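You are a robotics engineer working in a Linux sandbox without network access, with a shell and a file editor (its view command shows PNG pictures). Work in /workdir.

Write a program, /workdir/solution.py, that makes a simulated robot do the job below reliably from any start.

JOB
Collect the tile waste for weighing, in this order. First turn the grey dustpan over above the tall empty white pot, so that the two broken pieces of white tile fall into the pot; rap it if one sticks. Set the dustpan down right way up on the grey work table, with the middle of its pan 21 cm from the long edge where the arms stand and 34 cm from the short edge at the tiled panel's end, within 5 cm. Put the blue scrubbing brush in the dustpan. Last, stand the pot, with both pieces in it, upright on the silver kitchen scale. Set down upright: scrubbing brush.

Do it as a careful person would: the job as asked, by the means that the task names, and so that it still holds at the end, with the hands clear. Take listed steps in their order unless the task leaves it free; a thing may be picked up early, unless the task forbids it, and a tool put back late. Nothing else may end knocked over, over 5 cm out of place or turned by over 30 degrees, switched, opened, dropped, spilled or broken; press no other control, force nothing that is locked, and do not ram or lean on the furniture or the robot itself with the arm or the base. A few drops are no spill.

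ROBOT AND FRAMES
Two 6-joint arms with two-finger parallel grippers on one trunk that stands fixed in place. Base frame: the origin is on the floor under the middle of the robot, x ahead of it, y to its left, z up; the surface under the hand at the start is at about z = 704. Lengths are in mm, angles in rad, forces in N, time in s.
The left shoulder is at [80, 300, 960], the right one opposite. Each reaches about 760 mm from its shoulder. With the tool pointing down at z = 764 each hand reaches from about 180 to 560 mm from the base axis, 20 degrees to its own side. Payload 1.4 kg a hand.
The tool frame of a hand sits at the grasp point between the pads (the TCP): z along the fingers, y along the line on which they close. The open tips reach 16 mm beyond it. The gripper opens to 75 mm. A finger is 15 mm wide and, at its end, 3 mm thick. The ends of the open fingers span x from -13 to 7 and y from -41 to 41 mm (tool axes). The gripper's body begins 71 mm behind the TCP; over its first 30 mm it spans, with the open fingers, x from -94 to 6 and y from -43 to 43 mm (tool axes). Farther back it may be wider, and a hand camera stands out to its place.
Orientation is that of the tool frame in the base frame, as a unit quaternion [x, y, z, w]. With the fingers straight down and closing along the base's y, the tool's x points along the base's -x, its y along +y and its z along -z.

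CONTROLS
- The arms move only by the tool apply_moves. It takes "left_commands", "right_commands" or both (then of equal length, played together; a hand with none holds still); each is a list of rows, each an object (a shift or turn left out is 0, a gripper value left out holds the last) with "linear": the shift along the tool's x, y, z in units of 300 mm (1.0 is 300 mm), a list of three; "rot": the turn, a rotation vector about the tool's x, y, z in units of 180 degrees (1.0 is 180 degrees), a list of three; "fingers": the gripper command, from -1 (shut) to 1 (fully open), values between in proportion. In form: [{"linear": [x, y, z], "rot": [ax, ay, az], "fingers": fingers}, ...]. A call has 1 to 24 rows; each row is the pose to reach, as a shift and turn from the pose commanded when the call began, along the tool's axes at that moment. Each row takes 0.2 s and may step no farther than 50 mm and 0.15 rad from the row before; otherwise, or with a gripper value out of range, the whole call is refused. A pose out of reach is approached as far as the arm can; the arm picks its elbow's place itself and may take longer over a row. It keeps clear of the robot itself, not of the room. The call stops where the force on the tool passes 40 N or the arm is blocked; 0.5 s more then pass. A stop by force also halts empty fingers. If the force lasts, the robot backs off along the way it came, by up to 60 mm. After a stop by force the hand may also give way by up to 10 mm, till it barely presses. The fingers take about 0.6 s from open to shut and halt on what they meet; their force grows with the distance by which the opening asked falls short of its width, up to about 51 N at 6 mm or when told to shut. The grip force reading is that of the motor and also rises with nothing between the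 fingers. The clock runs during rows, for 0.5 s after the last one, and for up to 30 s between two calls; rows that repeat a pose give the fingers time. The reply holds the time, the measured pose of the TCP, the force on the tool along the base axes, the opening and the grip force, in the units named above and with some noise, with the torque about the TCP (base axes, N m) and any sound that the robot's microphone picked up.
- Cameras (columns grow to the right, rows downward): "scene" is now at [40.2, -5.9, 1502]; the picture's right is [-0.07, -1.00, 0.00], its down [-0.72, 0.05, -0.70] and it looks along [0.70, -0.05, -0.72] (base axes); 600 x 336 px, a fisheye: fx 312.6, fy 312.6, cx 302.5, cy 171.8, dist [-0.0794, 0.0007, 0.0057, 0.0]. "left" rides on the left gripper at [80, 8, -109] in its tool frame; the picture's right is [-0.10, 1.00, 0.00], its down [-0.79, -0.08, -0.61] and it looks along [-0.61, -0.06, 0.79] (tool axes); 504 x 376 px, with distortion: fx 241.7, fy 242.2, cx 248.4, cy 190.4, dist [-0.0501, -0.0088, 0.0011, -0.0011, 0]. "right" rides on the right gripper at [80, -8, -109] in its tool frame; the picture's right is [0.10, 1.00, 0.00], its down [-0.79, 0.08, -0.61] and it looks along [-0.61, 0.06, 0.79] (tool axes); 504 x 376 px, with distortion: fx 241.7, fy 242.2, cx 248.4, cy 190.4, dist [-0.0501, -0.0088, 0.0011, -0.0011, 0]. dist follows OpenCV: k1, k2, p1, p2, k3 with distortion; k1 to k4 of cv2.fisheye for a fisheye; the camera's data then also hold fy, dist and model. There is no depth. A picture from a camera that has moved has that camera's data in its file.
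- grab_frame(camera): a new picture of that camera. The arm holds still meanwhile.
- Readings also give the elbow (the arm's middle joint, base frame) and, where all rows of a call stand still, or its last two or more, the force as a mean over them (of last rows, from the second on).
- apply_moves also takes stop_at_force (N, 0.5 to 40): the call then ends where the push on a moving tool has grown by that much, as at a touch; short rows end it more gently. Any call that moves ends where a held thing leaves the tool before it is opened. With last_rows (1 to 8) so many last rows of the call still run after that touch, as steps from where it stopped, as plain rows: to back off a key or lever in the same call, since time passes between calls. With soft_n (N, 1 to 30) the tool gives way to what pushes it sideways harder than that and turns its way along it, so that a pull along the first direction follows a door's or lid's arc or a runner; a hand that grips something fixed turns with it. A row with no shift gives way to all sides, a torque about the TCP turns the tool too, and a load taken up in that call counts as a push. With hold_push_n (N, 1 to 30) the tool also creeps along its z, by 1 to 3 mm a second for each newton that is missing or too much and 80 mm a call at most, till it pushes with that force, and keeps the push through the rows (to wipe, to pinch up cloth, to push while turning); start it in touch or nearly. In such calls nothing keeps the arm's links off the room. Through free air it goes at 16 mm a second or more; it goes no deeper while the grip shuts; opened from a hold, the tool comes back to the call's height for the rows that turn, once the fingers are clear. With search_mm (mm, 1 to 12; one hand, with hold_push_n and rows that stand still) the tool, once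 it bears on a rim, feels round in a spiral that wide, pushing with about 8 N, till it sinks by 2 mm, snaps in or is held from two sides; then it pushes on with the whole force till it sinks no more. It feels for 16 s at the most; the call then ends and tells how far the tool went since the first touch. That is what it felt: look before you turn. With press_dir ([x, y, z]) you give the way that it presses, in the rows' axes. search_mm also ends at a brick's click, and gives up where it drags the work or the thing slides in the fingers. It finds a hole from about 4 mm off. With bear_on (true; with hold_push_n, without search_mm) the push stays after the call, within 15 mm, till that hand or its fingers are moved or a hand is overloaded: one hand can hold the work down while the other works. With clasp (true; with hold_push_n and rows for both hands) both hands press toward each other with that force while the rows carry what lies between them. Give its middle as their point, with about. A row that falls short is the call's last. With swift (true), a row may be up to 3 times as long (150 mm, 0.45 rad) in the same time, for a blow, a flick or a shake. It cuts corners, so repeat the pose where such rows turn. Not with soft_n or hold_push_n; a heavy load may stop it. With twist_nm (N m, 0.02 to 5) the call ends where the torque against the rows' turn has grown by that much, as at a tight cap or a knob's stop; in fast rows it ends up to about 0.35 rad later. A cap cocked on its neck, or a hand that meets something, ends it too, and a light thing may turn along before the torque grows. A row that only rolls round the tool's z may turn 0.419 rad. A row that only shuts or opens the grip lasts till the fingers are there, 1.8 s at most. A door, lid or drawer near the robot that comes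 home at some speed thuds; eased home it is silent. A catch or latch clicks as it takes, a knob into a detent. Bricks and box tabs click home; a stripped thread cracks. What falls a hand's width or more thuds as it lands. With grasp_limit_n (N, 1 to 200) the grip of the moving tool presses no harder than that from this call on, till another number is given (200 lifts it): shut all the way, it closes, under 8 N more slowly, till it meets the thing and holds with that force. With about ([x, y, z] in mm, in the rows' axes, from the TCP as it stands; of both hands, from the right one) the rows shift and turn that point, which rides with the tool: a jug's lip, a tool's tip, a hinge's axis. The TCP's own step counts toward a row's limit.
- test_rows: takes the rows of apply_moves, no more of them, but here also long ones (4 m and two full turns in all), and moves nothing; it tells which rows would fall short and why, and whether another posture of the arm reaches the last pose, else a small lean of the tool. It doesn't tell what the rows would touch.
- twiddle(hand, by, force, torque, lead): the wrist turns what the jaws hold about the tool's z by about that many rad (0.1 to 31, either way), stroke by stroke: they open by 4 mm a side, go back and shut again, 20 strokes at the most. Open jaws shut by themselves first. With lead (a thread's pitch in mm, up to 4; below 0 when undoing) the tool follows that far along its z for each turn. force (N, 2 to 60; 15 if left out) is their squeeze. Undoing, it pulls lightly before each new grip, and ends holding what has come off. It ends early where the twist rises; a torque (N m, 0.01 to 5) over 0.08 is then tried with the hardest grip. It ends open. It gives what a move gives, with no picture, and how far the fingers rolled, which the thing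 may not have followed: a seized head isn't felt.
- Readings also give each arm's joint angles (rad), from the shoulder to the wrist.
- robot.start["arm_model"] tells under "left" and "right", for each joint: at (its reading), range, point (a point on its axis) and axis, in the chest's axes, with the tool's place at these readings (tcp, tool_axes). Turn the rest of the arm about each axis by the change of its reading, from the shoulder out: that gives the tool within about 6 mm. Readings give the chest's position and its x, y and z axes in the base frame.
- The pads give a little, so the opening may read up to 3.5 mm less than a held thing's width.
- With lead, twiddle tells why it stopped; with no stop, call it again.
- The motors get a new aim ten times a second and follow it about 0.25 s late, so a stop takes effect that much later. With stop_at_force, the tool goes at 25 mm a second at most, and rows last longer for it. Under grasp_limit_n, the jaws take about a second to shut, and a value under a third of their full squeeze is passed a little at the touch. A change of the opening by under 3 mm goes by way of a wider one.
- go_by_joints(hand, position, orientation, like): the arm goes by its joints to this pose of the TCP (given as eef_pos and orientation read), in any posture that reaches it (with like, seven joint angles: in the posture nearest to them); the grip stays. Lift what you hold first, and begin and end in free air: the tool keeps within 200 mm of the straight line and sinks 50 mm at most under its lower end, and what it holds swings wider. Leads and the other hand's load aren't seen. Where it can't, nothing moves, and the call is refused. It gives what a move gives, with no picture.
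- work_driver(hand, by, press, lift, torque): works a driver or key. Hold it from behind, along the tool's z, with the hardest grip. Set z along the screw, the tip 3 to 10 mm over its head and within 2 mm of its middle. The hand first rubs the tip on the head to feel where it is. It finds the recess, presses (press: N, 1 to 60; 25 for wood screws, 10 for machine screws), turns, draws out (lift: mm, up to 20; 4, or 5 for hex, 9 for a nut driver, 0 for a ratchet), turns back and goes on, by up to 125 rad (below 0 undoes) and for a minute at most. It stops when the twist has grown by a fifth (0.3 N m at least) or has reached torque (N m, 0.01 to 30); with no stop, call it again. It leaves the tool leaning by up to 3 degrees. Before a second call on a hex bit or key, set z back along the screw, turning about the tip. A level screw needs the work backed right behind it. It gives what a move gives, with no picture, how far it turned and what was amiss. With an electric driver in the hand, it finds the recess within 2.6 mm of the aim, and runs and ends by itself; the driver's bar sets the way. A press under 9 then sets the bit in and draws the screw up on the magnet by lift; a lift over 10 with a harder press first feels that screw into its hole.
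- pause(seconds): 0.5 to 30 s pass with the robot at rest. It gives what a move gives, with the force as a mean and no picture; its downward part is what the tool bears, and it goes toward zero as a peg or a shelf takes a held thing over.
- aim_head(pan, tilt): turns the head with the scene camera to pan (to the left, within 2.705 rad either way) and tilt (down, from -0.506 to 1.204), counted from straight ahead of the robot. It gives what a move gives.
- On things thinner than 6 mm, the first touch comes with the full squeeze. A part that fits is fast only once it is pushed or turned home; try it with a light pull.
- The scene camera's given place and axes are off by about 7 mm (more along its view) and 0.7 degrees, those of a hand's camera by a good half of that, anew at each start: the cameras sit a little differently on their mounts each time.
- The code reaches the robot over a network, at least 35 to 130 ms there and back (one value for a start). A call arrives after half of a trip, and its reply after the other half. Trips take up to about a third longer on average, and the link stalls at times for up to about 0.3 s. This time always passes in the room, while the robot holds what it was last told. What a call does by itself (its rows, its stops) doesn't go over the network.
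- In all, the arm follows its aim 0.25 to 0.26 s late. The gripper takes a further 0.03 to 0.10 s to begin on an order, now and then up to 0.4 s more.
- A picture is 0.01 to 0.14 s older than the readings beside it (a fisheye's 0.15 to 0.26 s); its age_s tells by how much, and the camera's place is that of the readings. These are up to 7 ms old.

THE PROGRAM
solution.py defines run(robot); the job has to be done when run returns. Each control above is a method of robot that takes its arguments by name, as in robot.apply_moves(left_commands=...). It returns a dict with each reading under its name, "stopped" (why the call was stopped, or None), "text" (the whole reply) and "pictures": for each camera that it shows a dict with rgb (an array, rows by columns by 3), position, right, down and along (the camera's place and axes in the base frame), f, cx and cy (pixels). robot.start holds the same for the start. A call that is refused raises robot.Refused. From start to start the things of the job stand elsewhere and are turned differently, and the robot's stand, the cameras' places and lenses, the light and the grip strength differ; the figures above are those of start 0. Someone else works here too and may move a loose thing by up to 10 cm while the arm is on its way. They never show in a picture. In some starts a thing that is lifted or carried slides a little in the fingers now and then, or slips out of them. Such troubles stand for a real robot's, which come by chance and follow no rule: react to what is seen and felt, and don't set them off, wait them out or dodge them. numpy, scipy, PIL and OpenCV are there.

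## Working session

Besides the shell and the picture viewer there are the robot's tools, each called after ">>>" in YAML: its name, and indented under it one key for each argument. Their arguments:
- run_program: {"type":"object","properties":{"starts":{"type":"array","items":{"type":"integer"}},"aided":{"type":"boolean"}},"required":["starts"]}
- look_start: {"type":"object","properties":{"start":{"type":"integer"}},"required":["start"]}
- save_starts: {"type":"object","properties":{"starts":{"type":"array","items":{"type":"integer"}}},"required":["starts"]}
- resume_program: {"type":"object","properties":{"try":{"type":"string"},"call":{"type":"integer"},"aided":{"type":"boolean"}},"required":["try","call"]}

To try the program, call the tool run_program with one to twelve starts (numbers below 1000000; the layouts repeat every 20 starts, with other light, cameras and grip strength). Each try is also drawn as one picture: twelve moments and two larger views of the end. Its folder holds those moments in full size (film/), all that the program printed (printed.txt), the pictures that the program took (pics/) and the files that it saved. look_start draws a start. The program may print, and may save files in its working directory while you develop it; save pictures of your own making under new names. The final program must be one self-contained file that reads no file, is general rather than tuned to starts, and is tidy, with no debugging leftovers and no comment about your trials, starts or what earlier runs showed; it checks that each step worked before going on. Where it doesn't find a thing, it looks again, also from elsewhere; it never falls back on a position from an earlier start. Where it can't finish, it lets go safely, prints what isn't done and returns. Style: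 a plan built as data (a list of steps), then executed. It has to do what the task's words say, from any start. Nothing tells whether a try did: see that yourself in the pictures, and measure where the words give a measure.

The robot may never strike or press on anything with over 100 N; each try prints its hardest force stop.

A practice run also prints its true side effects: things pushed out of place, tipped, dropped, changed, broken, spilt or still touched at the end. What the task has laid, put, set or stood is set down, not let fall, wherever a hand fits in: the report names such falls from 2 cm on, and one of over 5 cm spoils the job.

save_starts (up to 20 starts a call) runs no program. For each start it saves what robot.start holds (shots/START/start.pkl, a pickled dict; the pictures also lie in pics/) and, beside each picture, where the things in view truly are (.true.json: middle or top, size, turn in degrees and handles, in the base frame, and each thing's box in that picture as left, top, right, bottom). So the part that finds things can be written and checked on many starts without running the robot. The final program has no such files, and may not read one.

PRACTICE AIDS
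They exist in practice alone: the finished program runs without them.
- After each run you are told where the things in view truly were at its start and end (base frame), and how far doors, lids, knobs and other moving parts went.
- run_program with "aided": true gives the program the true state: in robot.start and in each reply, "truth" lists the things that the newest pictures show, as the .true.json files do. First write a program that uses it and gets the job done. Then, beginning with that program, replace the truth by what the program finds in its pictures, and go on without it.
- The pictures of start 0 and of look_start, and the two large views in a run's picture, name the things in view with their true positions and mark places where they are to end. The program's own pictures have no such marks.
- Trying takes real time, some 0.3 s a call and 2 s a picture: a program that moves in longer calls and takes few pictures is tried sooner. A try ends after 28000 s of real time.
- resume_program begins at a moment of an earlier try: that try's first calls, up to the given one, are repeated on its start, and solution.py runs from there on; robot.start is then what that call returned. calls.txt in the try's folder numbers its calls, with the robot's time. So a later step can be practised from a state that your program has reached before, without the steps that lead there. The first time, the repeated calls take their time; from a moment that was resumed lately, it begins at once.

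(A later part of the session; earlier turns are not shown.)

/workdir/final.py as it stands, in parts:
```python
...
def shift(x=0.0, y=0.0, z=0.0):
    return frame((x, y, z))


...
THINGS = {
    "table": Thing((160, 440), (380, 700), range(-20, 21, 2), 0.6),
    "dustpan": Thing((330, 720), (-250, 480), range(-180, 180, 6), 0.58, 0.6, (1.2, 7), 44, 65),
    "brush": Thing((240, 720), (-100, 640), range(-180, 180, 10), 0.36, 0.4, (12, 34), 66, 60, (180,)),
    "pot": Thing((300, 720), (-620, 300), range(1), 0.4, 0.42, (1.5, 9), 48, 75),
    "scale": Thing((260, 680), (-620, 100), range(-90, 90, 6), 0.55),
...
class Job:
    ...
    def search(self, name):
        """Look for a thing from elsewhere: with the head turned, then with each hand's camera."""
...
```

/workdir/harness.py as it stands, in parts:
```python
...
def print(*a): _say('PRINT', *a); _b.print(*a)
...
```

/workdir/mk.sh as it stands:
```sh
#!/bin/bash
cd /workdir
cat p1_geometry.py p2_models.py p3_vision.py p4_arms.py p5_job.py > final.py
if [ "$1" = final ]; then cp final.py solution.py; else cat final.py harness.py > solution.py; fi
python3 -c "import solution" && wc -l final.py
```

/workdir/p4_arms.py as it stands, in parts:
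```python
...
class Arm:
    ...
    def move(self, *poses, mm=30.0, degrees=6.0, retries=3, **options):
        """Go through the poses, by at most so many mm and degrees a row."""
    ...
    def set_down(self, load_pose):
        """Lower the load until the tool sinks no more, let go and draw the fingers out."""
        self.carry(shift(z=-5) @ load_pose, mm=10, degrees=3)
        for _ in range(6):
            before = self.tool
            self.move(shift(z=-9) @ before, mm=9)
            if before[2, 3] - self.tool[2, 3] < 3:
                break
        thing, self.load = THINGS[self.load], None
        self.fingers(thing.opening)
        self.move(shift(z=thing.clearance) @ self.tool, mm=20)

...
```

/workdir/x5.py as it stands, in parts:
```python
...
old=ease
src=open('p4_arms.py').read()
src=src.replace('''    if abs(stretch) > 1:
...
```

```bash
cd /workdir && for r in runs/0[234]*; do if [ -f $r/full.txt ]; then grep -H "stopped in row" $r/full.txt | sed 's/the commanded pose.*//; s/lag.*stopped in//; s/runs.//; s/.full.txt//' | cut -c1-230; fi; done; ls runs | grep -c "^0[34]"
```

```text
022_start43: 157.0 l place_brush/carry/move 10 [524.1 279.3 864.5] [-55.6 -16.6 7.4] w 0.2 F [5 -0 0]  row 7 (left hand): the held thing left the tool; 
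023_start90: 102.6 l empty_pan/lift_pan/carry/move 6 [491.1 272.8 908.1] [-12.1 -43.2 0.7] w 0.0 F [1 0 0]  row 6 (left hand): the held thing left the tool; 
024_start90:  75.8 l 1 [508 211.5 872.3] [-2.6 -43.3 -2.4] w 0.2 F [0 -1 1]  row 1 (left hand): the held thing left the tool; 
024_start90:PRINT 75.8 [508.0, 211.5, 872.3] 0.2 35.5 stopped in row 1 (left hand): the held thing left the tool; 
026_start121: 343.9 l place_brush/carry/move 24 [509.9 419.3 855.9] [-88.1 10.4 0.8] w 0.0 F [1 -1 -0]  row 3 (left hand): the held thing left the tool; 
032_start170: 166.8 l place_brush/carry/move 20 [473.7 295.9 861.5] [83.7 -0.6 2.1] w 0.0 F [2 -0 0]  row 16 (left hand): the held thing left the tool; 
036_start160:  39.0 l lift_pan/carry/move 6 [445 331.5 823.9] [4.8 -47.5 -8.4] w 0.0 F [1 0 1]  row 3 (left hand): the held thing left the tool; 
037_start182: 118.4 l place_brush/carry/move 6 [300.4 450.9 847.4] [-26.8 2.5 1.3] w 0.1 F [-0 -0 0]  row 6 (left hand): the held thing left the tool; 
037_start189:  47.2 r let_go/park/move 14 [580.3 -202.4 910.7] [3.4 -17.7 4.3] w 48.0 F [2 0 -1]  row 2 (right hand): the force on the tool passed its limit at 40 N (the readings are from after the stop); 
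037_start189:PRINT Trouble: the right arm was stopped: stopped in row 2 (right hand): the force on the tool passed its limit at 40 N (the readings are from after the stop); 
037_start189:  88.7 r bring_pot_near/lift_pot/pick/move 3 [576.1 -194.6 902.5] [4.4 -16.5 4.2] w 48.0 F [10 2 1]  row 2 (right hand): the force on the tool passed its limit at 40 N (the readings are from after the stop); 
037_start189:PRINT Trouble: the right arm was stopped: stopped in row 2 (right hand): the force on the tool passed its limit at 40 N (the readings are from after the stop); 
040_start211: 129.6 l place_brush/carry/move 20 [468.2 343.5 839.5] [88.8 -2.6 0.8] w 0.0 F [-7 -2 0]  row 17 (left hand): the held thing left the tool; 
040_start212: 114.3 l empty_pan/tip_pan/carry/move 19 [408.2 -71.3 1115.8] [-128.4 13.4 100.1] w 2.6 F [-0 -1 -1]  row 19 (left hand): the arm was blocked; 
040_start212:PRINT Trouble: the left arm was stopped: stopped in row 19 (left hand): the arm was blocked; 
040_start214:  41.8 l empty_pan/lift_pan/carry/move 6 [548.8 354.9 890.2] [3.8 -45.8 -0.3] w 0.0 F [1 0 1]  row 6 (left hand): the held thing left the tool; 
040_start214:  75.7 l empty_pan/lift_pan/carry/move 6 [523.3 369.2 925.8] [2.7 -46.9 -0.6] w 0.0 F [2 -0 1]  row 6 (left hand): the held thing left the tool; 
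040_start214: 190.2 l place_brush/carry/move 23 [444.8 508.4 844.2] [-4.5 -13.7 5.5] w 0.1 F [2 1 1]  row 3 (left hand): the held thing left the tool; 
048_start244:  39.8 l empty_pan/lift_pan/carry/move 6 [488.2 276.7 910.6] [0.4 -42 -2.2] w 0.0 F [-0 1 -0]  row 6 (left hand): the held thing left the tool; 
048_start244:  70.3 l empty_pan/lift_pan/carry/move 6 [474.4 318.7 906.8] [-2.6 -41.1 -1.8] w 0.0 F [-1 1 -1]  row 6 (left hand): the held thing left the tool; 
048_start244: 154.1 l place_pan/set_down/fingers 2 [430.8 359.6 715.9] [-1.7 -40.9 1.5] w 27.7 F [-1 0 2]  row 1 (left hand): the force on the tool passed its limit at 40 N (the readings are from after the stop); 
048_start244:PRINT Trouble: the left arm was stopped: stopped in row 1 (left hand): the force on the tool passed its limit at 40 N (the readings are from after the stop); 
110
```

View /workdir/runs/048_start244/film.png

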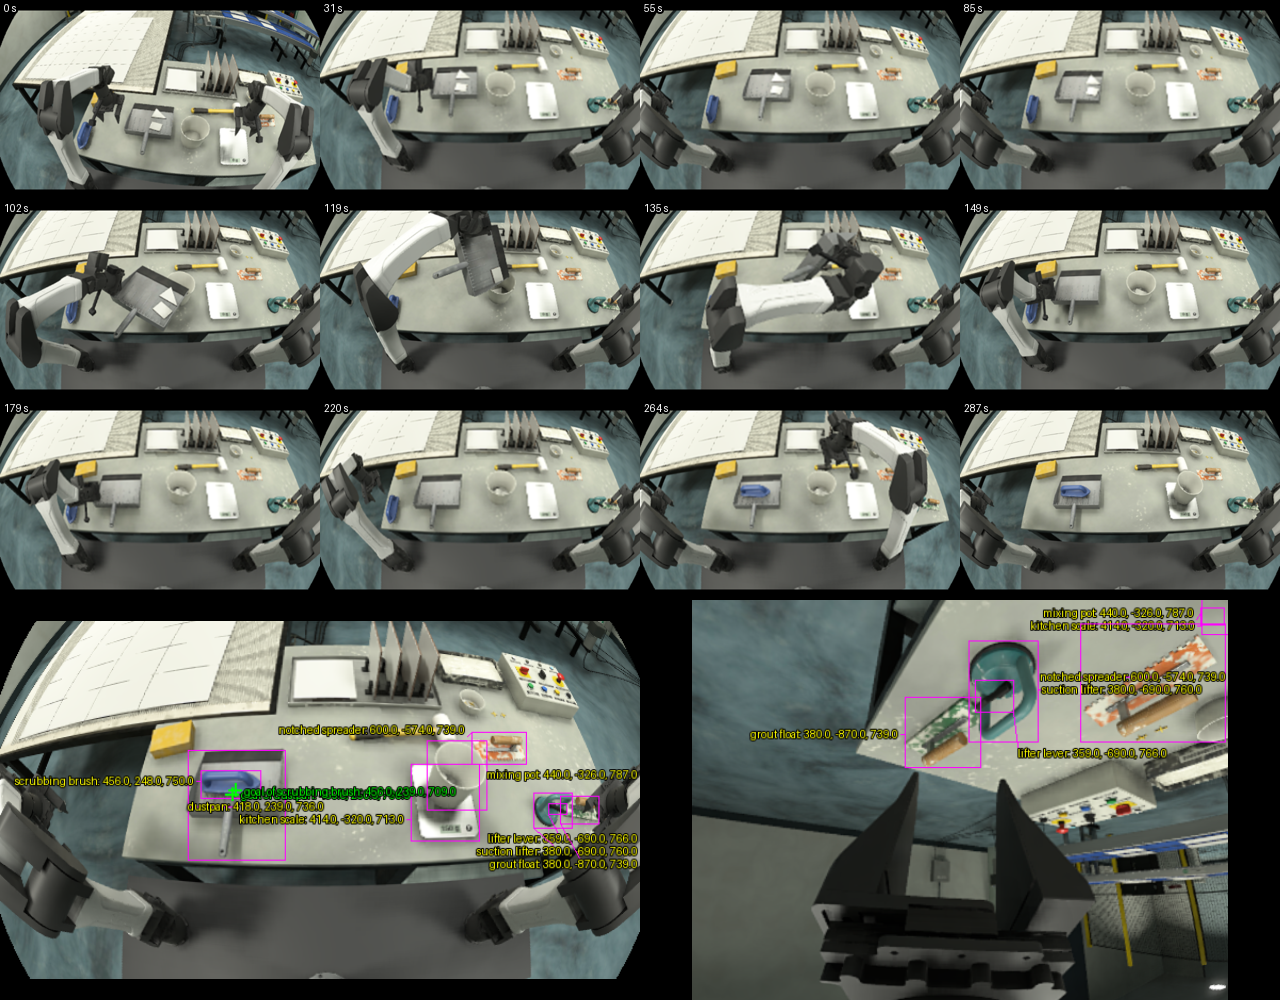

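```bash
cd /workdir && cat > x40.py <<'EOF'
import glob,re,sys
for r in sorted(sum([glob.glob('runs/'+p+'*') for p in sys.argv[1:]],[])):
    L=[l for l in open(r+'/full.txt') if re.match(r'\s*\d+\.\d [lr] ',l)]
    out=[]
    for i,l in enumerate(L):
        if 'set_down/fingers' in l:
            g=lambda s:(float(re.search(r'\[(\S+) (\S+) (\S+) ?\]',s).group(3)), re.search(r'F \[(.*?)\]',s).group(1).split()[2], re.search(r'lag \[(.*?)\]',s).group(1).split()[2])
            a,b=g(L[i-1]),g(l)
            out.append(f"{l.split()[2].split('/')[0][:9]} z{a[0]:.0f} F{a[1]} lag{a[2]} -> dz{b[0]-a[0]:.0f} F{b[1]} lag{b[2]}")
    print(r[5:],' | '.join(out))
EOF
python3 x40.py 048
```

```text
048_start240 place_pan z730 F8 lag-6 -> dz-1 F4 lag-5 | place_bru z775 F5 lag-9 -> dz1 F-0 lag-10 | weigh_pot z812 F17 lag-23 -> dz-21 F1 lag-3
048_start241 bring_pot z796 F10 lag-19 -> dz1 F-1 lag-20 | place_pan z719 F6 lag-12 -> dz0 F0 lag-12 | place_bru z784 F4 lag-23 -> dz-8 F2 lag-15 | weigh_pot z819 F5 lag-11 -> dz-7 F0 lag-4
048_start242 place_pan z724 F10 lag-8 -> dz-2 F2 lag-7 | place_bru z776 F8 lag-18 -> dz-12 F2 lag-6 | weigh_pot z815 F15 lag-21 -> dz-16 F1 lag-4
048_start244 place_pan z719 F11 lag-9 -> dz-3 F2 lag0 | place_pan z719 F10 lag-1 -> dz0 F-0 lag-1 | place_bru z774 F6 lag-13 -> dz-8 F1 lag-4 | weigh_pot z816 F14 lag-21 -> dz-18 F0 lag-3
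048_start245 place_pan z717 F7 lag-6 -> dz-2 F2 lag-4 | place_bru z771 F8 lag-20 -> dz-14 F2 lag-6 | weigh_pot z820 F13 lag-21 -> dz1 F0 lag-22
048_start247 place_pan z739 F11 lag-13 -> dz1 F1 lag-14 | place_bru z784 F8 lag-15 -> dz-14 F1 lag-1 | weigh_pot z817 F13 lag-19 -> dz1 F-0 lag-20
048_start248 bring_pot z801 F11 lag-16 -> dz1 F0 lag-17 | place_pan z727 F5 lag-0 -> dz2 F3 lag-2 | place_bru z776 F3 lag-11 -> dz1 F0 lag-12 | weigh_pot z821 F6 lag-11 -> dz-3 F2 lag-8
048_start249 bring_pot z800 F7 lag-17 -> dz-10 F1 lag-7 | place_pan z722 F8 lag-3 -> dz-2 F3 lag-1 | place_bru z781 F4 lag-11 -> dz0 F0 lag-11 | weigh_pot z816 F10 lag-20 -> dz-15 F1 lag-5
048_start250 bring_pot z805 F7 lag-15 -> dz-8 F2 lag-7 | place_pan z719 F11 lag-8 -> dz0 F4 lag-8 | place_bru z776 F5 lag-18 -> dz-10 F1 lag-8 | weigh_pot z817 F12 lag-21 -> dz-14 F2 lag-7
048_start251 place_pan z739 F6 lag-2 -> dz1 F3 lag-3 | place_bru z778 F6 lag-12 -> dz0 F0 lag-13 | weigh_pot z822 F10 lag-17 -> dz1 F-0 lag-18
048_start252 bring_pot z800 F9 lag-16 -> dz-10 F1 lag-6 | place_pan z746 F9 lag-3 -> dz-0 F4 lag-3 | place_bru z792 F5 lag-16 -> dz-8 F2 lag-8 | weigh_pot z818 F14 lag-23 -> dz-22 F1 lag-2
048_start253 bring_pot z810 F6 lag-10 -> dz-6 F1 lag-4 | place_pan z720 F8 lag-6 -> dz0 F5 lag-6 | place_bru z778 F4 lag-15 -> dz-7 F2 lag-9 | weigh_pot z826 F12 lag-21 -> dz-16 F2 lag-5
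```

```bash
cd /workdir && python3 - <<'EOF'
s=open('p4_arms.py').read()
old='''        """Lower the load until the tool sinks no more, let go and draw the fingers out."""'''
new='''        """Lower the load until the tool sinks no more, ease off, let go and draw the fingers out."""'''
assert old in s
s=s.replace(old,new)
old='''                break
        thing, self.load = THINGS[self.load], None
'''
new='''                break
        self.move(shift(z=6) @ self.tool)
        thing, self.load = THINGS[self.load], None
'''
assert old in s
s=s.replace(old,new)
open('p4_arms.py','w').write(s)
EOF
cat exp2.py; cat exp6.py; for r in runs/048*; do echo $r $(grep -A14 "PIC.*left place_brush/inspect" $r/full.txt | grep "fit brush" | sed 's/.*q \([0-9.]*\).*/\1/' | tr '\n' ' '); done
```

```text
# forced troubles: blind scene camera for some finds, slip of the brush at the wall, a rap
_mode = [None]; _cnt = Counter()
_find2 = Job.find
def _blind(s, view, name):
    if _mode[0] == 'blind':
        _cnt[name] += 1
        lim = {'table': 1, 'scale': 2}.get(name, 99)
        if view.fisheye and _cnt[name] <= lim and 'survey' in _who() + _sys._getframe(2).f_code.co_name + _sys._getframe(1).f_code.co_name and len(s.table_views) == 0 and not (name == 'dustpan' and _cnt[name] == 1): return None
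    return _find2(s, view, name)
Job.find = _blind
_carry = Arm.carry
def _c(arm, *poses, **k):
    if _mode[0] == 'slip' and arm.load == 'brush' and len(poses) == 5 and _cnt['slip'] < 1:
        _cnt['slip'] += 1; pan = _J[0].poses['dustpan']; off = _rng[0].uniform(-60, 70)
        path = route(list(poses[2:4]), 5, 3)
        end = min(path, key=lambda p: abs(place(inv(pan), p[:3, 3])[1] - 122 - off))
        _carry(arm, *poses[:3], end, **k); print('forced slip', round(off), (place(inv(pan), end[:3, 3])).round())
        arm.load = None; arm.send([{"fingers": arm.opening / 37.5 - .5}] * 2); raise Mishap('the brush left the fingers')
    return _carry(arm, *poses, **k)
Arm.carry = _c
_rng = [None]; _run2 = _run
def _run(robot):
    _rng[0] = np.random.default_rng(int(abs(robot.start['left_eef_pos'][0] * 1000)))
    _mode[0] = MODE
    _run2(robot)

# practice only: skip to the brush and lay it on its side / drop it on the wall first
def _run(robot):
    job = Job(robot); job.review(); rng = np.random.default_rng(int(abs(robot.start['left_eef_pos'][0] * 1000)))
    place_pan(job); job.emptied = True; job.turns = 1; job.review()
    for k in range(3):
        arm, brush, pan = job.left, job.poses['brush'], job.poses['dustpan']
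        grasp, spot = best_brush_way(brush, pan)
        try: job.pick(arm, "brush", grasp, [shift(z=85) @ grasp, shift(z=45) @ grasp]); break
        except Mishap: job.review()
    way = brush_way(brush, grasp, pan, spot); arm.carry(way[0], mm=15)
    opts = []
    for k in range(60):
        p = pan @ shift(rng.uniform(-90, 30), rng.uniform(205, 240), 105) @ turn(yaw_of(brush) + rng.uniform(-90, 90))
        q = p @ turn(0, 0, rng.choice([-58, 58])) @ shift(z=-71)
        opts.append((min(.15, *(ease('left', x) for x in route([way[0] @ grasp, p @ shift(z=-71) @ grasp, q @ grasp], 50, 15))) + .001 * rng.random(), p @ shift(z=-71), q))
    _, p, q = max(opts, key=lambda o: o[0])
    arm.carry(shift(z=20) @ p, q); arm.carry(shift(z=-25) @ q); arm.load = None; arm.fingers(70); arm.move(arm.tool @ shift(z=-70)); print('laid')
    for k in range(5):
        try:
            job.let_go(); job.review()
            if brush_is_in_pan(job): print('Done.'); break
            inspect_brush(job)
            if tilt_of(job.poses['brush']) < 75: print('Stands.'); break
            stand_brush_up(job); robot.grab_frame(camera='left')
        except Mishap as m: print('Trouble:', m)
runs/048_start240 0.59 0.34 0.41 0.36 0.25 0.22 0.35 0.30 0.29 0.18 0.20 0.21
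runs/048_start241 0.72 0.68 0.66 0.30 0.46 0.26 0.38 0.49 0.29 0.35 0.19 0.40
runs/048_start242 0.75 0.74 0.70 0.28 0.21 0.20 0.35 0.25 0.34 0.32 0.25 0.23
runs/048_start244 0.72 0.54 0.70 0.41 0.27 0.20 0.36 0.31 0.29 0.28 0.19 0.17
runs/048_start245 0.69 0.59 0.44 0.54 0.23 0.14 0.42 0.40 0.40 0.48 0.24 0.23
runs/048_start247 0.79 0.52 0.77 0.45 0.25 0.24 0.34 0.32 0.31 0.33 0.20 0.20
runs/048_start248 0.78 0.44 0.71 0.48 0.30 0.34 0.36 0.27 0.30 0.30 0.33 0.19
runs/048_start249 0.78 0.68 0.41 0.34 0.31 0.22 0.39 0.45 0.40 0.48 0.17 0.13
runs/048_start250 0.75 0.51 0.43 0.41 0.24 0.22 0.29 0.29 0.29 0.20 0.21 0.20
runs/048_start251 0.78 0.73 0.38 0.69 0.33 0.27 0.37 0.38 0.26 0.33 0.26 0.30
runs/048_start252 0.75 0.64 0.41 0.32 0.25 0.30 0.35 0.27 0.20 0.29 0.20 0.22
runs/048_start253 0.77 0.48 0.48 0.32 0.39 0.33 0.47 0.49 0.30 0.32 0.31 0.39
```

```bash
cd /workdir && ./mk.sh && (cat final.py harness.py; echo 'MODE="slip"'; cat exp2.py) > solution.py && python3 -c "import solution"
```

```text
1111 final.py
```

>>> run_program:
  starts: [254,255,256,257,258,259,260,261]
  aided: true

```text
start 254: the program ran to its end; ended at 232 s after 139 calls; force stops 0; side effects: none; picture: runs/049_start254/film.png
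truly, at the start (base frame, mm): dustpan middle [542.0, 235.0, 736.0], turned 0.0 degrees; mixing pot middle [497.0, -44.0, 769.0], turned 37.0 degrees; broken tile piece middle [650.0, 192.0, 714.0], turned -90.0 degrees; broken tile piece middle [563.0, 200.0, 711.0], turned -90.0 degrees; work table front strip top [480.0, -20.0, 704.0], turned -90.0 degrees; scrubbing brush middle [456.0, 507.0, 746.0], turned 4.0 degrees; dustpan top [580.0, 235.0, 709.0], turned 0.0 degrees; kitchen scale pan top [498.0, -235.0, 722.0], turned -90.0 degrees; kitchen scale tare button middle [394.0, -290.0, 723.0], slid to -0.0 (shut 0.0, open 2.0); kitchen scale middle [480.0, -235.0, 713.0], turned -90.0 degrees; rubber mallet middle [700.0, -145.0, 733.0], turned -87.0 degrees; tiling sponge middle [730.0, 475.0, 727.0]; lifter lever middle [459.0, -690.0, 766.0], turned to 48.0 degrees (shut 48.0, open 0.0); suction lifter middle [480.0, -690.0, 760.0], turned -90.0 degrees; notched spreader middle [700.0, -574.0, 739.0], turned -86.0 degrees
truly, at the end (base frame, mm): dustpan middle [507.0, 241.0, 736.0], turned 0.0 degrees; mixing pot middle [514.0, -238.0, 787.0], turned 15.0 degrees; broken tile piece middle [513.0, -266.0, 734.0], turned 140.0 degrees; work table front strip top [480.0, -20.0, 704.0], turned -90.0 degrees; scrubbing brush middle [560.0, 239.0, 750.0], turned -89.0 degrees; dustpan top [545.0, 241.0, 709.0], turned 0.0 degrees; lifter lever middle [459.0, -690.0, 766.0], turned to 48.0 degrees (shut 48.0, open 0.0); suction lifter middle [480.0, -690.0, 760.0], turned -90.0 degrees
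truly, parts that move: kitchen scale tare button slides from 0 (shut) to 2 (open) mm: -0 at the start, -0 to -0 on the way, -0 at the end; lifter lever turns from 48 (shut) to 0 (open) degrees: 48 at the start, 48 to 48 on the way, 48 at the end
forced slip -35 [-44.  84.  63.]
Trouble: the brush left the fingers.
Done.

start 255: the program ran to its end; ended at 243 s after 143 calls; force stops 0; side effects: none; picture: runs/049_start255/film.png
truly, at the start (base frame, mm): dustpan middle [492.0, 197.0, 736.0], turned 0.0 degrees; mixing pot middle [482.0, -44.0, 769.0], turned 179.0 degrees; broken tile piece middle [600.0, 154.0, 714.0], turned -90.0 degrees; broken tile piece middle [512.0, 162.0, 711.0], turned -90.0 degrees; work table front strip top [430.0, -70.0, 704.0], turned -90.0 degrees; scrubbing brush middle [367.0, 441.0, 746.0], turned -143.0 degrees; dustpan top [530.0, 197.0, 709.0], turned 0.0 degrees; kitchen scale pan top [448.0, -273.0, 722.0], turned -90.0 degrees; kitchen scale tare button middle [344.0, -328.0, 723.0], slid to -0.0 (shut 0.0, open 2.0); kitchen scale middle [430.0, -273.0, 713.0], turned -90.0 degrees; rubber mallet middle [650.0, -183.0, 733.0], turned -87.0 degrees; tiling sponge middle [680.0, 425.0, 727.0]; notched spreader middle [650.0, -624.0, 739.0], turned -86.0 degrees
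truly, at the end (base frame, mm): dustpan middle [479.0, 196.0, 736.0], turned -1.0 degrees; mixing pot middle [461.0, -278.0, 787.0], turned 140.0 degrees; work table front strip top [430.0, -70.0, 704.0], turned -90.0 degrees; scrubbing brush middle [518.0, 204.0, 750.0], turned -91.0 degrees; dustpan top [517.0, 196.0, 709.0], turned -1.0 degrees; lifter lever middle [409.0, -740.0, 766.0], turned to 48.0 degrees (shut 48.0, open 0.0); suction lifter middle [430.0, -740.0, 760.0], turned -90.0 degrees; kitchen scale middle [430.0, -273.0, 713.0], turned -90.0 degrees
truly, parts that move: kitchen scale tare button slides from 0 (shut) to 2 (open) mm: -0 at the start, -0 to -0 on the way, -0 at the end; lifter lever turns from 48 (shut) to 0 (open) degrees: 48 at the start, 48 to 48 on the way, 48 at the end
forced slip -40 [-44.  81.  63.]
Trouble: the brush left the fingers.
Done.

start 256: the program ran to its end; ended at 259 s after 157 calls; force stops 0; side effects: none; picture: runs/049_start256/film.png
truly, at the start (base frame, mm): dustpan middle [542.0, 100.0, 736.0], turned 0.0 degrees; mixing pot middle [504.0, -151.0, 769.0], turned 180.0 degrees; broken tile piece middle [650.0, 57.0, 714.0], turned -90.0 degrees; broken tile piece middle [562.0, 65.0, 711.0], turned -90.0 degrees; work table front strip top [430.0, -70.0, 704.0], turned -90.0 degrees; scrubbing brush middle [345.0, 441.0, 746.0], turned 109.0 degrees; dustpan top [580.0, 100.0, 709.0], turned 0.0 degrees; kitchen scale pan top [498.0, -370.0, 722.0], turned -90.0 degrees; kitchen scale middle [480.0, -370.0, 713.0], turned -90.0 degrees; kitchen scale tare button middle [394.0, -425.0, 723.0], slid to -0.0 (shut 0.0, open 2.0); tiling sponge middle [680.0, 425.0,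 727.0]; rubber mallet middle [700.0, -280.0, 733.0], turned -87.0 degrees; notched spreader middle [650.0, -624.0, 739.0], turned -86.0 degrees
truly, at the end (base frame, mm): dustpan middle [458.0, 190.0, 736.0], turned 0.0 degrees; mixing pot middle [499.0, -374.0, 787.0], turned 142.0 degrees; work table front strip top [430.0, -70.0, 704.0], turned -90.0 degrees; scrubbing brush middle [497.0, 177.0, 750.0], turned 91.0 degrees; dustpan top [496.0, 190.0, 709.0], turned 0.0 degrees; kitchen scale pan top [498.0, -370.0, 722.0], turned -90.0 degrees; lifter lever middle [409.0, -740.0, 766.0], turned to 48.0 degrees (shut 48.0, open 0.0); kitchen scale tare button middle [394.0, -425.0, 723.0], slid to -0.0 (shut 0.0, open 2.0); suction lifter middle [430.0, -740.0, 760.0], turned -90.0 degrees; kitchen scale middle [480.0, -370.0, 713.0], turned -90.0 degrees
truly, parts that move: kitchen scale tare button slides from 0 (shut) to 2 (open) mm: -0 at the start, -0 to -0 on the way, -0 at the end; lifter lever turns from 48 (shut) to 0 (open) degrees: 48 at the start, 48 to 48 on the way, 48 at the end
forced slip -10 [-44. 113.  63.]
Trouble: the brush left the fingers.
Done.

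start 257: the program ran to its end; ended at 463 s after 254 calls; force stops 0; side effects: brush tipped; brush on the floor; brush was dropped, not set down; picture: runs/049_start257/film.png
truly, at the start (base frame, mm): dustpan middle [492.0, 136.0, 736.0], turned 0.0 degrees; mixing pot middle [488.0, -117.0, 769.0], turned 79.0 degrees; broken tile piece middle [600.0, 93.0, 714.0], turned -90.0 degrees; broken tile piece middle [512.0, 101.0, 711.0], turned -90.0 degrees; work table front strip top [430.0, -70.0, 704.0], turned -90.0 degrees; scrubbing brush middle [492.0, 430.0, 746.0], turned 168.0 degrees; dustpan top [530.0, 136.0, 709.0], turned 0.0 degrees; kitchen scale pan top [448.0, -334.0, 722.0], turned -90.0 degrees; kitchen scale middle [430.0, -334.0, 713.0], turned -90.0 degrees; kitchen scale tare button middle [344.0, -389.0, 723.0], slid to -0.0 (shut 0.0, open 2.0); rubber mallet middle [650.0, -244.0, 733.0], turned -87.0 degrees; tiling sponge middle [680.0, 425.0, 727.0]; notched spreader middle [650.0, -624.0, 739.0], turned -86.0 degrees
truly, at the end (base frame, mm): dustpan middle [474.0, 193.0, 736.0], turned -1.0 degrees; mixing pot middle [478.0, -96.0, 769.0], turned 79.0 degrees; broken tile piece middle [492.0, -91.0, 712.0], turned 125.0 degrees; broken tile piece middle [470.0, -106.0, 719.0], turned -118.0 degrees; work table front strip top [430.0, -70.0, 704.0], turned -90.0 degrees; dustpan top [512.0, 193.0, 709.0], turned -1.0 degrees; kitchen scale pan top [448.0, -334.0, 722.0], turned -90.0 degrees; lifter lever middle [409.0, -740.0, 766.0], turned to 48.0 degrees (shut 48.0, open 0.0); kitchen scale tare button middle [344.0, -389.0, 723.0], slid to -0.0 (shut 0.0, open 2.0); suction lifter middle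 [430.0, -740.0, 760.0], turned -90.0 degrees; kitchen scale middle [430.0, -334.0, 713.0], turned -90.0 degrees
truly, parts that move: kitchen scale tare button slides from 0 (shut) to 2 (open) mm: -0 at the start, -0 to -0 on the way, -0 at the end; lifter lever turns from 48 (shut) to 0 (open) degrees: 48 at the start, 48 to 48 on the way, 48 at the end
Trouble: the dustpan left the fingers.
Trouble: the dustpan left the fingers.
Trouble: the brush left the fingers.
Trouble: the brush is not to be seen.
Trouble: the brush is not to be seen.
Trouble: the brush is not to be seen.
Trouble: the brush is not to be seen.
Trouble: the brush is not to be seen.
Trouble: the brush is not to be seen.
Not done: put the brush in the dustpan; stand the pot on the scale

start 258: the program ran to its end; ended at 338 s after 195 calls; force stops 0; side effects: none; picture: runs/049_start258/film.png
truly, at the start (base frame, mm): dustpan middle [442.0, 86.0, 736.0], turned 0.0 degrees; mixing pot middle [397.0, -187.0, 769.0], turned -161.0 degrees; broken tile piece middle [550.0, 43.0, 714.0], turned -90.0 degrees; broken tile piece middle [462.0, 51.0, 711.0], turned -90.0 degrees; work table front strip top [380.0, -120.0, 704.0], turned -90.0 degrees; scrubbing brush middle [455.0, 410.0, 746.0], turned 18.0 degrees; dustpan top [480.0, 86.0, 709.0], turned 0.0 degrees; kitchen scale pan top [398.0, -384.0, 722.0], turned -90.0 degrees; kitchen scale middle [380.0, -384.0, 713.0], turned -90.0 degrees; kitchen scale tare button middle [294.0, -439.0, 723.0], slid to -0.0 (shut 0.0, open 2.0); rubber mallet middle [600.0, -294.0, 733.0], turned -87.0 degrees; tiling sponge middle [630.0, 375.0, 727.0]; notched spreader middle [600.0, -674.0, 739.0], turned -86.0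 degrees
truly, at the end (base frame, mm): dustpan middle [420.0, 137.0, 736.0], turned 0.0 degrees; mixing pot middle [410.0, -395.0, 787.0], turned 175.0 degrees; work table front strip top [380.0, -120.0, 704.0], turned -90.0 degrees; scrubbing brush middle [465.0, 139.0, 750.0], turned -106.0 degrees; dustpan top [458.0, 137.0, 709.0], turned 0.0 degrees; lifter lever middle [359.0, -790.0, 766.0], turned to 48.0 degrees (shut 48.0, open 0.0); kitchen scale middle [380.0, -384.0, 713.0], turned -90.0 degrees; suction lifter middle [380.0, -790.0, 760.0], turned -90.0 degrees; notched spreader middle [600.0, -674.0, 739.0], turned -86.0 degrees
truly, parts that move: kitchen scale tare button slides from 0 (shut) to 2 (open) mm: -0 at the start, -0 to -0 on the way, -0 at the end; lifter lever turns from 48 (shut) to 0 (open) degrees: 48 at the start, 48 to 48 on the way, 48 at the end
Trouble: the brush is not where it was.
forced slip 69 [-44. 192.  63.]
Trouble: the brush left the fingers.
Done.

start 259: the program ran to its end; ended at 220 s after 126 calls; force stops 0; side effects: none; picture: runs/049_start259/film.png
truly, at the start (base frame, mm): dustpan middle [410.0, 100.0, 736.0], turned 0.0 degrees; mixing pot middle [400.0, -128.0, 769.0], turned -98.0 degrees; broken tile piece middle [518.0, 57.0, 714.0], turned -90.0 degrees; broken tile piece middle [430.0, 65.0, 711.0], turned -90.0 degrees; work table front strip top [380.0, -70.0, 704.0], turned -90.0 degrees; scrubbing brush middle [326.0, 437.0, 746.0], turned -144.0 degrees; dustpan top [448.0, 100.0, 709.0], turned 0.0 degrees; kitchen scale pan top [366.0, -370.0, 722.0], turned -90.0 degrees; kitchen scale middle [348.0, -370.0, 713.0], turned -90.0 degrees; rubber mallet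 middle [568.0, -280.0, 733.0], turned -87.0 degrees; kitchen scale tare button middle [262.0, -425.0, 723.0], slid to -0.0 (shut 0.0, open 2.0); tiling sponge middle [630.0, 425.0, 727.0]; notched spreader middle [600.0, -624.0, 739.0], turned -86.0 degrees
truly, at the end (base frame, mm): dustpan middle [422.0, 194.0, 736.0], turned -1.0 degrees; mixing pot middle [374.0, -377.0, 787.0], turned -146.0 degrees; work table front strip top [380.0, -70.0, 704.0], turned -90.0 degrees; scrubbing brush middle [457.0, 184.0, 750.0], turned -90.0 degrees; dustpan top [460.0, 194.0, 709.0], turned -1.0 degrees; lifter lever middle [359.0, -740.0, 766.0], turned to 48.0 degrees (shut 48.0, open 0.0); suction lifter middle [380.0, -740.0, 760.0], turned -90.0 degrees; kitchen scale middle [348.0, -370.0, 713.0], turned -90.0 degrees; notched spreader middle [600.0, -624.0, 739.0], turned -86.0 degrees
truly, parts that move: kitchen scale tare button slides from 0 (shut) to 2 (open) mm: -0 at the start, -0 to -0 on the way, -0 at the end; lifter lever turns from 48 (shut) to 0 (open) degrees: 48 at the start, 48 to 48 on the way, 48 at the end
forced slip -8 [-44. 115.  63.]
Trouble: the brush left the fingers.
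Done.

start 260: the program ran to its end; ended at 219 s after 128 calls; force stops 0; side effects: none; picture: runs/049_start260/film.png
truly, at the start (base frame, mm): dustpan middle [442.0, 205.0, 736.0], turned 0.0 degrees; mixing pot middle [442.0, -35.0, 769.0], turned -3.0 degrees; broken tile piece middle [550.0, 162.0, 714.0], turned -90.0 degrees; broken tile piece middle [462.0, 170.0, 711.0], turned -90.0 degrees; work table front strip top [380.0, -20.0, 704.0], turned -90.0 degrees; scrubbing brush middle [342.0, 474.0, 746.0], turned -160.0 degrees; dustpan top [480.0, 205.0, 709.0], turned 0.0 degrees; kitchen scale pan top [398.0, -265.0, 722.0], turned -90.0 degrees; kitchen scale middle [380.0, -265.0, 713.0], turned -90.0 degrees; kitchen scale tare button middle [294.0, -320.0, 723.0], slid to -0.0 (shut 0.0, open 2.0); rubber mallet middle [600.0, -175.0, 733.0], turned -87.0 degrees; tiling sponge middle [630.0, 475.0, 727.0]; notched spreader middle [600.0, -574.0, 739.0], turned -86.0 degrees; suction lifter middle [380.0, -690.0, 760.0], turned -90.0 degrees
truly, at the end (base frame, mm): dustpan middle [425.0, 242.0, 736.0], turned -1.0 degrees; mixing pot middle [406.0, -273.0, 787.0], turned -39.0 degrees; broken tile piece middle [416.0, -285.0, 730.0], turned -161.0 degrees; broken tile piece middle [396.0, -275.0, 737.0], turned -158.0 degrees; work table front strip top [380.0, -20.0, 704.0], turned -90.0 degrees; scrubbing brush middle [462.0, 231.0, 750.0], turned -91.0 degrees; dustpan top [462.0, 242.0, 709.0], turned -1.0 degrees; lifter lever middle [359.0, -690.0, 766.0], turned to 48.0 degrees (shut 48.0, open 0.0); suction lifter middle [380.0, -690.0, 760.0], turned -90.0 degrees; grout float middle [380.0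, -870.0, 739.0], turned -98.0 degrees
truly, parts that move: kitchen scale tare button slides from 0 (shut) to 2 (open) mm: -0 at the start, -0 to -0 on the way, -0 at the end; lifter lever turns from 48 (shut) to 0 (open) degrees: 48 at the start, 48 to 48 on the way, 48 at the end
forced slip -50 [-44.  74.  63.]
Trouble: the brush left the fingers.
Done.

start 261: the program ran to its end; ended at 263 s after 164 calls; force stops 0; side effects: none; picture: runs/049_start261/film.png
truly, at the start (base frame, mm): dustpan middle [542.0, 70.0, 736.0], turned 0.0 degrees; mixing pot middle [516.0, -196.0, 769.0], turned -126.0 degrees; broken tile piece middle [650.0, 27.0, 714.0], turned -90.0 degrees; broken tile piece middle [562.0, 35.0, 711.0], turned -90.0 degrees; work table front strip top [480.0, -70.0, 704.0], turned -90.0 degrees; scrubbing brush middle [520.0, 443.0, 746.0], turned 116.0 degrees; dustpan top [580.0, 70.0, 709.0], turned 0.0 degrees; kitchen scale pan top [498.0, -400.0, 722.0], turned -90.0 degrees; kitchen scale middle [480.0, -400.0, 713.0], turned -90.0 degrees; kitchen scale tare button middle [394.0, -455.0, 723.0], slid to -0.0 (shut 0.0, open 2.0); rubber mallet middle [700.0, -310.0, 733.0], turned -87.0 degrees; tiling sponge middle [730.0, 425.0, 727.0]
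truly, at the end (base frame, mm): dustpan middle [514.0, 193.0, 736.0], turned 0.0 degrees; mixing pot middle [507.0, -408.0, 787.0], turned -142.0 degrees; work table front strip top [480.0, -70.0, 704.0], turned -90.0 degrees; scrubbing brush middle [563.0, 193.0, 750.0], turned 89.0 degrees; dustpan top [552.0, 193.0, 709.0], turned 0.0 degrees; kitchen scale pan top [498.0, -400.0, 722.0], turned -90.0 degrees; kitchen scale tare button middle [394.0, -455.0, 723.0], slid to -0.0 (shut 0.0, open 2.0); lifter lever middle [459.0, -740.0, 766.0], turned to 48.0 degrees (shut 48.0, open 0.0); suction lifter middle [480.0, -740.0, 760.0], turned -90.0 degrees; kitchen scale middle [480.0, -400.0, 713.0], turned -90.0 degrees
truly, parts that move: kitchen scale tare button slides from 0 (shut) to 2 (open) mm: -0 at the start, -0 to -0 on the way, -0 at the end; lifter lever turns from 48 (shut) to 0 (open) degrees: 48 at the start, 48 to 48 on the way, 48 at the end
forced slip -9 [-44. 112.  63.]
Trouble: the brush left the fingers.
Done.
```

```bash
cd /workdir && grep -n -v "TRUE pan" runs/049_start257/full.txt | awk '/inspect_brush/{f=1} f' | cut -c1-280 | head -70; grep "left the tool" runs/049_start257/full.txt | cut -c1-200
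```

```text
216:  PIC 31 scene place_brush/inspect_brush ustpan [474 193 736] t0 | ng pot [478 -96 769] t0 | brush [492 430 746] t0 | tri [492 -91 712] t180 | quad [470 -106 719] t0
217:    fit brush q 0.80 sh 1.00 [497.2 435.4 704.6] [168.5 0.2 0.1] moved [-1.1 -1.3 0.6] 0.5
218:    fit brush q 0.69 sh 1.00 [497.3 418.9 729.8] [156.3 17.6 -3.8] moved [-1.7 1.9 -4.8] 12.7
219:    fit brush q 0.63 sh 1.00 [474.7 421.4 733.4] [179.9 -19.2 -1.8] moved [12.4 -2.8 -1.2] 10.8
220:    fit brush q 0.73 sh 1.00 [465.4 409.1 750.4] [170.3 -1.3 -0.3] moved [-1.5 1.1 -1.6] 1.9
221:    fit brush q 0.46 sh 1.00 [516.6 405.2 742.3] [174.5 -4.3 106 ] moved [9.3 0.4 0.5] 5.6
222:    fit brush q 0.38 sh 1.00 [524 490.9 741.6] [175.8 -4.9 -105.8] moved [-1.7 -8.3 -0.1] 6.9
223:    fit brush q 0.58 sh 1.00 [504.3 435.6 704.5] [-5.8 0.4 -0.6] moved [6 -1.1 0.5] 5.3
224:    fit brush q 0.58 sh 1.00 [464.6 418.8 731.4] [6.3 19.6 -1.5] moved [2.4 -5.3 -3.2] 18.1
225:    fit brush q 0.51 sh 1.00 [506.9 416.6 733.4] [-18.4 -20.5 3 ] moved [7.9 -0.4 -1.3] 7.1
226:    fit brush q 0.64 sh 1.00 [480.6 406.1 752.9] [-7.3 0.2 0.1] moved [13.7 -1.9 0.9] 3.7
227:    fit brush q 0.35 sh 1.00 [519.4 492.3 741.6] [-12 -5.3 106 ] moved [-3.9 -7.3 -0.1] 1.0
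228:    fit brush q 0.51 sh 1.00 [519.7 407.2 743 ] [-0.9 -4.4 -107.1] moved [14.7 1.9 1.3] 10.2
229: 213.6 l place_brush/inspect_brush/fingers 2 [231.7 581 981.6] [59.4 -29.7 -0.1] w 74.7 F [0 -0 -0] lag [3 -0 0 0 -1 0] ease 0.77 0.78 
230: 215.9 l place_brush/inspect_brush/move 9 [496.3 438.3 886.3] [18 -6.2 0.2] w 74.7 F [-6 -1 -1] lag [5 -2 8 -0 -1 -0] ease 0.30 0.27 
231:  PIC 32 left place_brush/inspect_brush ustpan [474 193 736] t0 | ng pot [478 -96 769] t0 | brush [492 430 746] t0 | tri [492 -91 712] t180 | quad [470 -106 719] t0
232:    fit brush q 0.72 sh 1.00 [502.7 437.3 707.8] [168.8 -0.3 0.9] moved [5.5 1.9 3.2] 1.0
233:    fit brush q 0.53 sh 1.00 [509.7 435.7 716.5] [163.1 19.4 -5.3] moved [12.4 16.8 -13.3] 7.5
234:    fit brush q 0.45 sh 0.97 [483.5 435.3 730.5] [174.7 -17.1 -1.1] moved [8.8 14 -3 ] 5.5
235:    fit brush q 0.40 sh 0.65 [444.8 443 738.5] [170 -3.7 1.4] moved [-20.7 33.9 -11.8] 2.9
236:    fit brush q 0.20 sh 1.00 [508.7 389.9 742.8] [166.4 -4.7 108.8] moved [-7.8 -15.3 0.5] 8.4
237:    fit brush q 0.19 sh 1.00 [539.9 485.6 745 ] [174 -1.3 -106.3] moved [15.9 -5.4 3.4] 4.1
238:    fit brush q 0.29 sh 1.00 [508.4 437.5 702.7] [-4.1 -1.5 0.3] moved [4.1 1.8 -1.8] 2.7
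239:    fit brush q 0.34 sh 0.81 [463.6 441.9 723.6] [-3.5 19.8 -0.2] moved [-1.1 23.1 -7.8] 10.4
240:    fit brush q 0.26 sh 0.94 [516.1 428.1 733.8] [-24.6 -20.2 6.6] moved [9.2 11.5 0.4] 5.9
241:    fit brush q 0.30 sh 1.00 [504.8 439.1 745.2] [-3.6 -1.4 3.9] moved [24.2 33 -7.6] 5.5
242:    fit brush q 0.21 sh 1.00 [520.5 490.9 743 ] [-15.1 -2.7 106.7] moved [1.1 -1.4 1.3] 4.1
243:    fit brush q 0.16 sh 1.00 [518.9 400.5 745.6] [1 -6 -107.9] moved [-0.8 -6.7 2.6] 2.6
244: 222.3 l place_brush/pick/fingers 2 [497.8 438.9 891.2] [18 -6.3 0.2] w 65.9 F [-6 -2 -2] lag [3 -3 3 -0 -1 -0] ease 0.28 0.27 
245: 224.7 l place_brush/pick/move 9 [503.1 430.9 859.5] [-11.3 -15.2 0.1] w 65.9 F [-10 -2 -2] lag [7 -0 4 -0 -0 -1] ease 0.65 0.63 
246: 225.4 l place_brush/pick/move 1 [508 433.5 861.1] [-11.8 -15.2 0.1] w 65.9 F [-6 -2 -1] lag [5 -0 3 -1 -0 -0] ease 0.63 0.58 
247:  PIC 33 left place_brush/pick ustpan [474 193 736] t0 | ng pot [478 -96 769] t0 | brush [492 430 746] t0 | tri [492 -91 712] t180 | quad [470 -106 719] t0
248:    fit brush q 0.73 sh 0.79 [504 437.2 703.8] [168.5 0.1 -2.2] moved [6.8 1.8 -0.8] 2.3
249: 226.8 l place_brush/pick/move 3 [515.8 430.1 824 ] [-12.5 -15.3 1.5] w 65.9 F [-0 0 2] lag [3 0 -1 0 -0 0] ease 0.71 0.70 
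250: 227.6 l place_brush/pick/settle/move 1 [512 431.3 817 ] [-12.3 -14.6 2.3] w 65.9 F [1 0 1] lag [3 -0 2 0 -1 0] ease 0.75 0.75 
251:  PIC 34 left place_brush/pick ustpan [474 193 736] t0 | ng pot [478 -96 769] t0 | brush [492 430 746] t0 | tri [492 -91 712] t180 | quad [470 -106 719] t0
252:    fit brush q 0.65 sh 0.82 [503.4 436 702.9] [168.3 0.3 -2.9] moved [-0.6 -1.2 -0.9] 0.8
253: 228.9 l place_brush/pick/move 3 [510.7 430.4 775 ] [-12.5 -15.8 3.5] w 65.9 F [1 1 1] lag [5 0 1 -0 -0 0] ease 0.91 0.86 
254:  PIC 35 left place_brush/pick ustpan [474 193 736] t0 | ng pot [478 -96 769] t0 | brush [492 430 746] t0 | tri [492 -91 712] t180 | quad [470 -106 719] t0
255:    fit brush q 0.60 sh 0.82 [496.7 436.2 703.3] [168.5 1.2 -2.6] moved [-6.7 0.2 0.4] 1.0
256:    fit brush q 0.65 sh 0.81 [496.3 435.9 703.7] [168.6 2.8 -1.9] moved [-7.1 -0.2 0.8] 2.8
257:    fit brush q 0.44 sh 0.88 [485.8 440.1 705.4] [-11.9 23.4 5.9] moved [-17.7 4.1 2.5] 23.9
258: 230.2 l place_brush/pick/move 1 [502.1 428.6 767.3] [-12.1 -15.1 2.4] w 65.9 F [3 1 0] lag [8 3 8 -0 -1 0] ease 0.96 0.92 
259: 231.0 l place_brush/pick/settle/move 1 [501.4 431.9 769.1] [-11.9 -15.4 2.6] w 65.9 F [4 1 -2] lag [10 2 13 -0 -2 0] ease 0.97 0.93 
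260: 231.8 l place_brush/pick/settle/move 1 [503 431.9 773.3] [-11.9 -16 2.5] w 65.9 F [4 1 -3] lag [12 2 15 0 -2 -0] ease 0.97 0.93 
261:  PIC 36 left place_brush/pick ustpan [474 193 736] t0 | ng pot [478 -96 769] t0 | brush [492 430 746] t0 | tri [492 -91 712] t180 | quad [470 -106 719] t0
262:    fit brush q 0.59 sh 0.90 [496.9 437.8 704.2] [168.9 1.6 -2.2] moved [0.2 1.6 0.9] 0.7
263:    fit brush q 0.59 sh 0.89 [497 437.4 704.1] [168.8 2 -1.5] moved [0.3 1.2 0.8] 1.4
264:    fit brush q 0.38 sh 0.86 [480.9 442.4 707.3] [-12.6 19.8 4.8] moved [-15.8 6.2 4 ] 21.2
265: 233.7 l place_brush/pick/fingers 2 [504.5 431.8 774.8] [-12 -16.4 2.5] w 24.8 F [3 1 -1] lag [10 2 13 0 -2 -0] ease 0.97 0.93 
266: 235.4 l place_brush/carry/move 6 [504 431.8 846.5] [-11.9 -16.1 2.3] w 0.0 F [5 1 -2] lag [8 1 19 0 -2 -0] ease 0.75 0.73 
267:PRINT Trouble: the brush left the fingers.
268: 236.6 l let_go/fingers 2 [504.1 432.4 848.4] [-11.9 -16.1 2.4] w 44.6 F [0 0 -2] lag [8 1 17 0 -2 -0] ease 0.74 0.73 
269: 239.6 l let_go/park/move 12 [232.3 582.9 982.7] [59.7 -31.4 -1.1] w 44.6 F [-2 -4 -3] lag [1 -2 4 -0 -1 1] ease 0.80 0.78 
270:      TRUE brush [551 504 730] 106 169.0 [566 533 720]
271:  PIC 37 scene review/survey ustpan [474 193 736] t0 | ng pot [478 -96 769] t0 | brush [551 504 730] t106 | tri [492 -91 712] t180 | quad [470 -106 719] t0
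272:    find dustpan (array([515.1, 197 , 702 ]), -1) [0.78, 0.78, 0.38, 0.37, 0.32]
273:    find brush (array([564.3, 479.2, 740 ]), -18) [0.55, 0.3, 0.3, 0.29, 0.27]
274:    find pot (array([474 , -92.2, 717.4]), 4) [0.65, 0.57, 0.27, 0.26, 0.22]
275:    find scale (array([433.2, -332.5, 704.7]), 0) [0.91, 0.91, 0.91, 0.6, 0.47]
276:  PIC 38 scene place_brush/inspect_brush ustpan [474 193 736] t0 | ng pot [478 -96 769] t0 | brush [551 504 730] t106 | tri [492 -91 712] t180 | quad [470 -106 719] t0
277:    fit brush q 0.34 sh 1.00 [559.7 502.1 702.4] [-17 0.3 0.2] moved [-0.1 -3.4 -1.6] 0.7
278:    fit brush q 0.32 sh 1.00 [521.3 487.5 729.9] [-1.4 17.4 1.3] moved [-0.7 -5 -4.7] 16.5
279:    fit brush q 0.33 sh 1.00 [558.2 475.8 729.2] [-29.9 -17.7 0.5] moved [0.5 -5.4 -5.5] 12.8
280:    fit brush q 0.29 sh 1.00 [529.8 464.3 751.6] [-20 -0.1 0.2] moved [5.5 -8 -0.4] 2.4
281:    fit brush q 0.29 sh 1.00 [600.5 551.9 741.2] [-20.2 -4.9 105.6] moved [8.1 -17.8 -0.5] 2.6
282:    fit brush q 0.57 sh 1.00 [560.1 477.2 741.1] [-19.4 -5.2 -105.4] moved [-3.1 -0.9 -0.6] 1.8
283:    fit brush q 0.26 sh 1.00 [553 502 703.2] [164.4 -0.2 -0 ] moved [-6.8 -3.6 -0.8] 2.0
284:    fit brush q 0.35 sh 1.00 [541.5 471.4 737.1] [135.8 23.9 -4.5] moved [-16.2 -9.7 2.5] 25.2
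285:    fit brush q 0.31 sh 1.00 [513.3 485.4 732.4] [178.9 -19.9 -0.6] moved [-8.7 -7.1 -2.3] 16.5
  80.5 l empty_pan/lift_pan/carry/move 6 [499.7 259.6 925.3] [5.4 -47.9 -6.1] w 0.2 F [0 0 -0] lag [0 0 0 0 0 0] ease 0.98 0.98 stopped in row 6 (left hand): the held thing left the tool; the commande
 113.5 l empty_pan/lift_pan/carry/move 6 [492.7 297.6 870.8] [5.7 -46 -5.2] w 0.1 F [1 1 2] lag [0 0 0 0 0 0] ease 0.87 0.87 stopped in row 6 (left hand): the held thing left the tool; the commanded p
```

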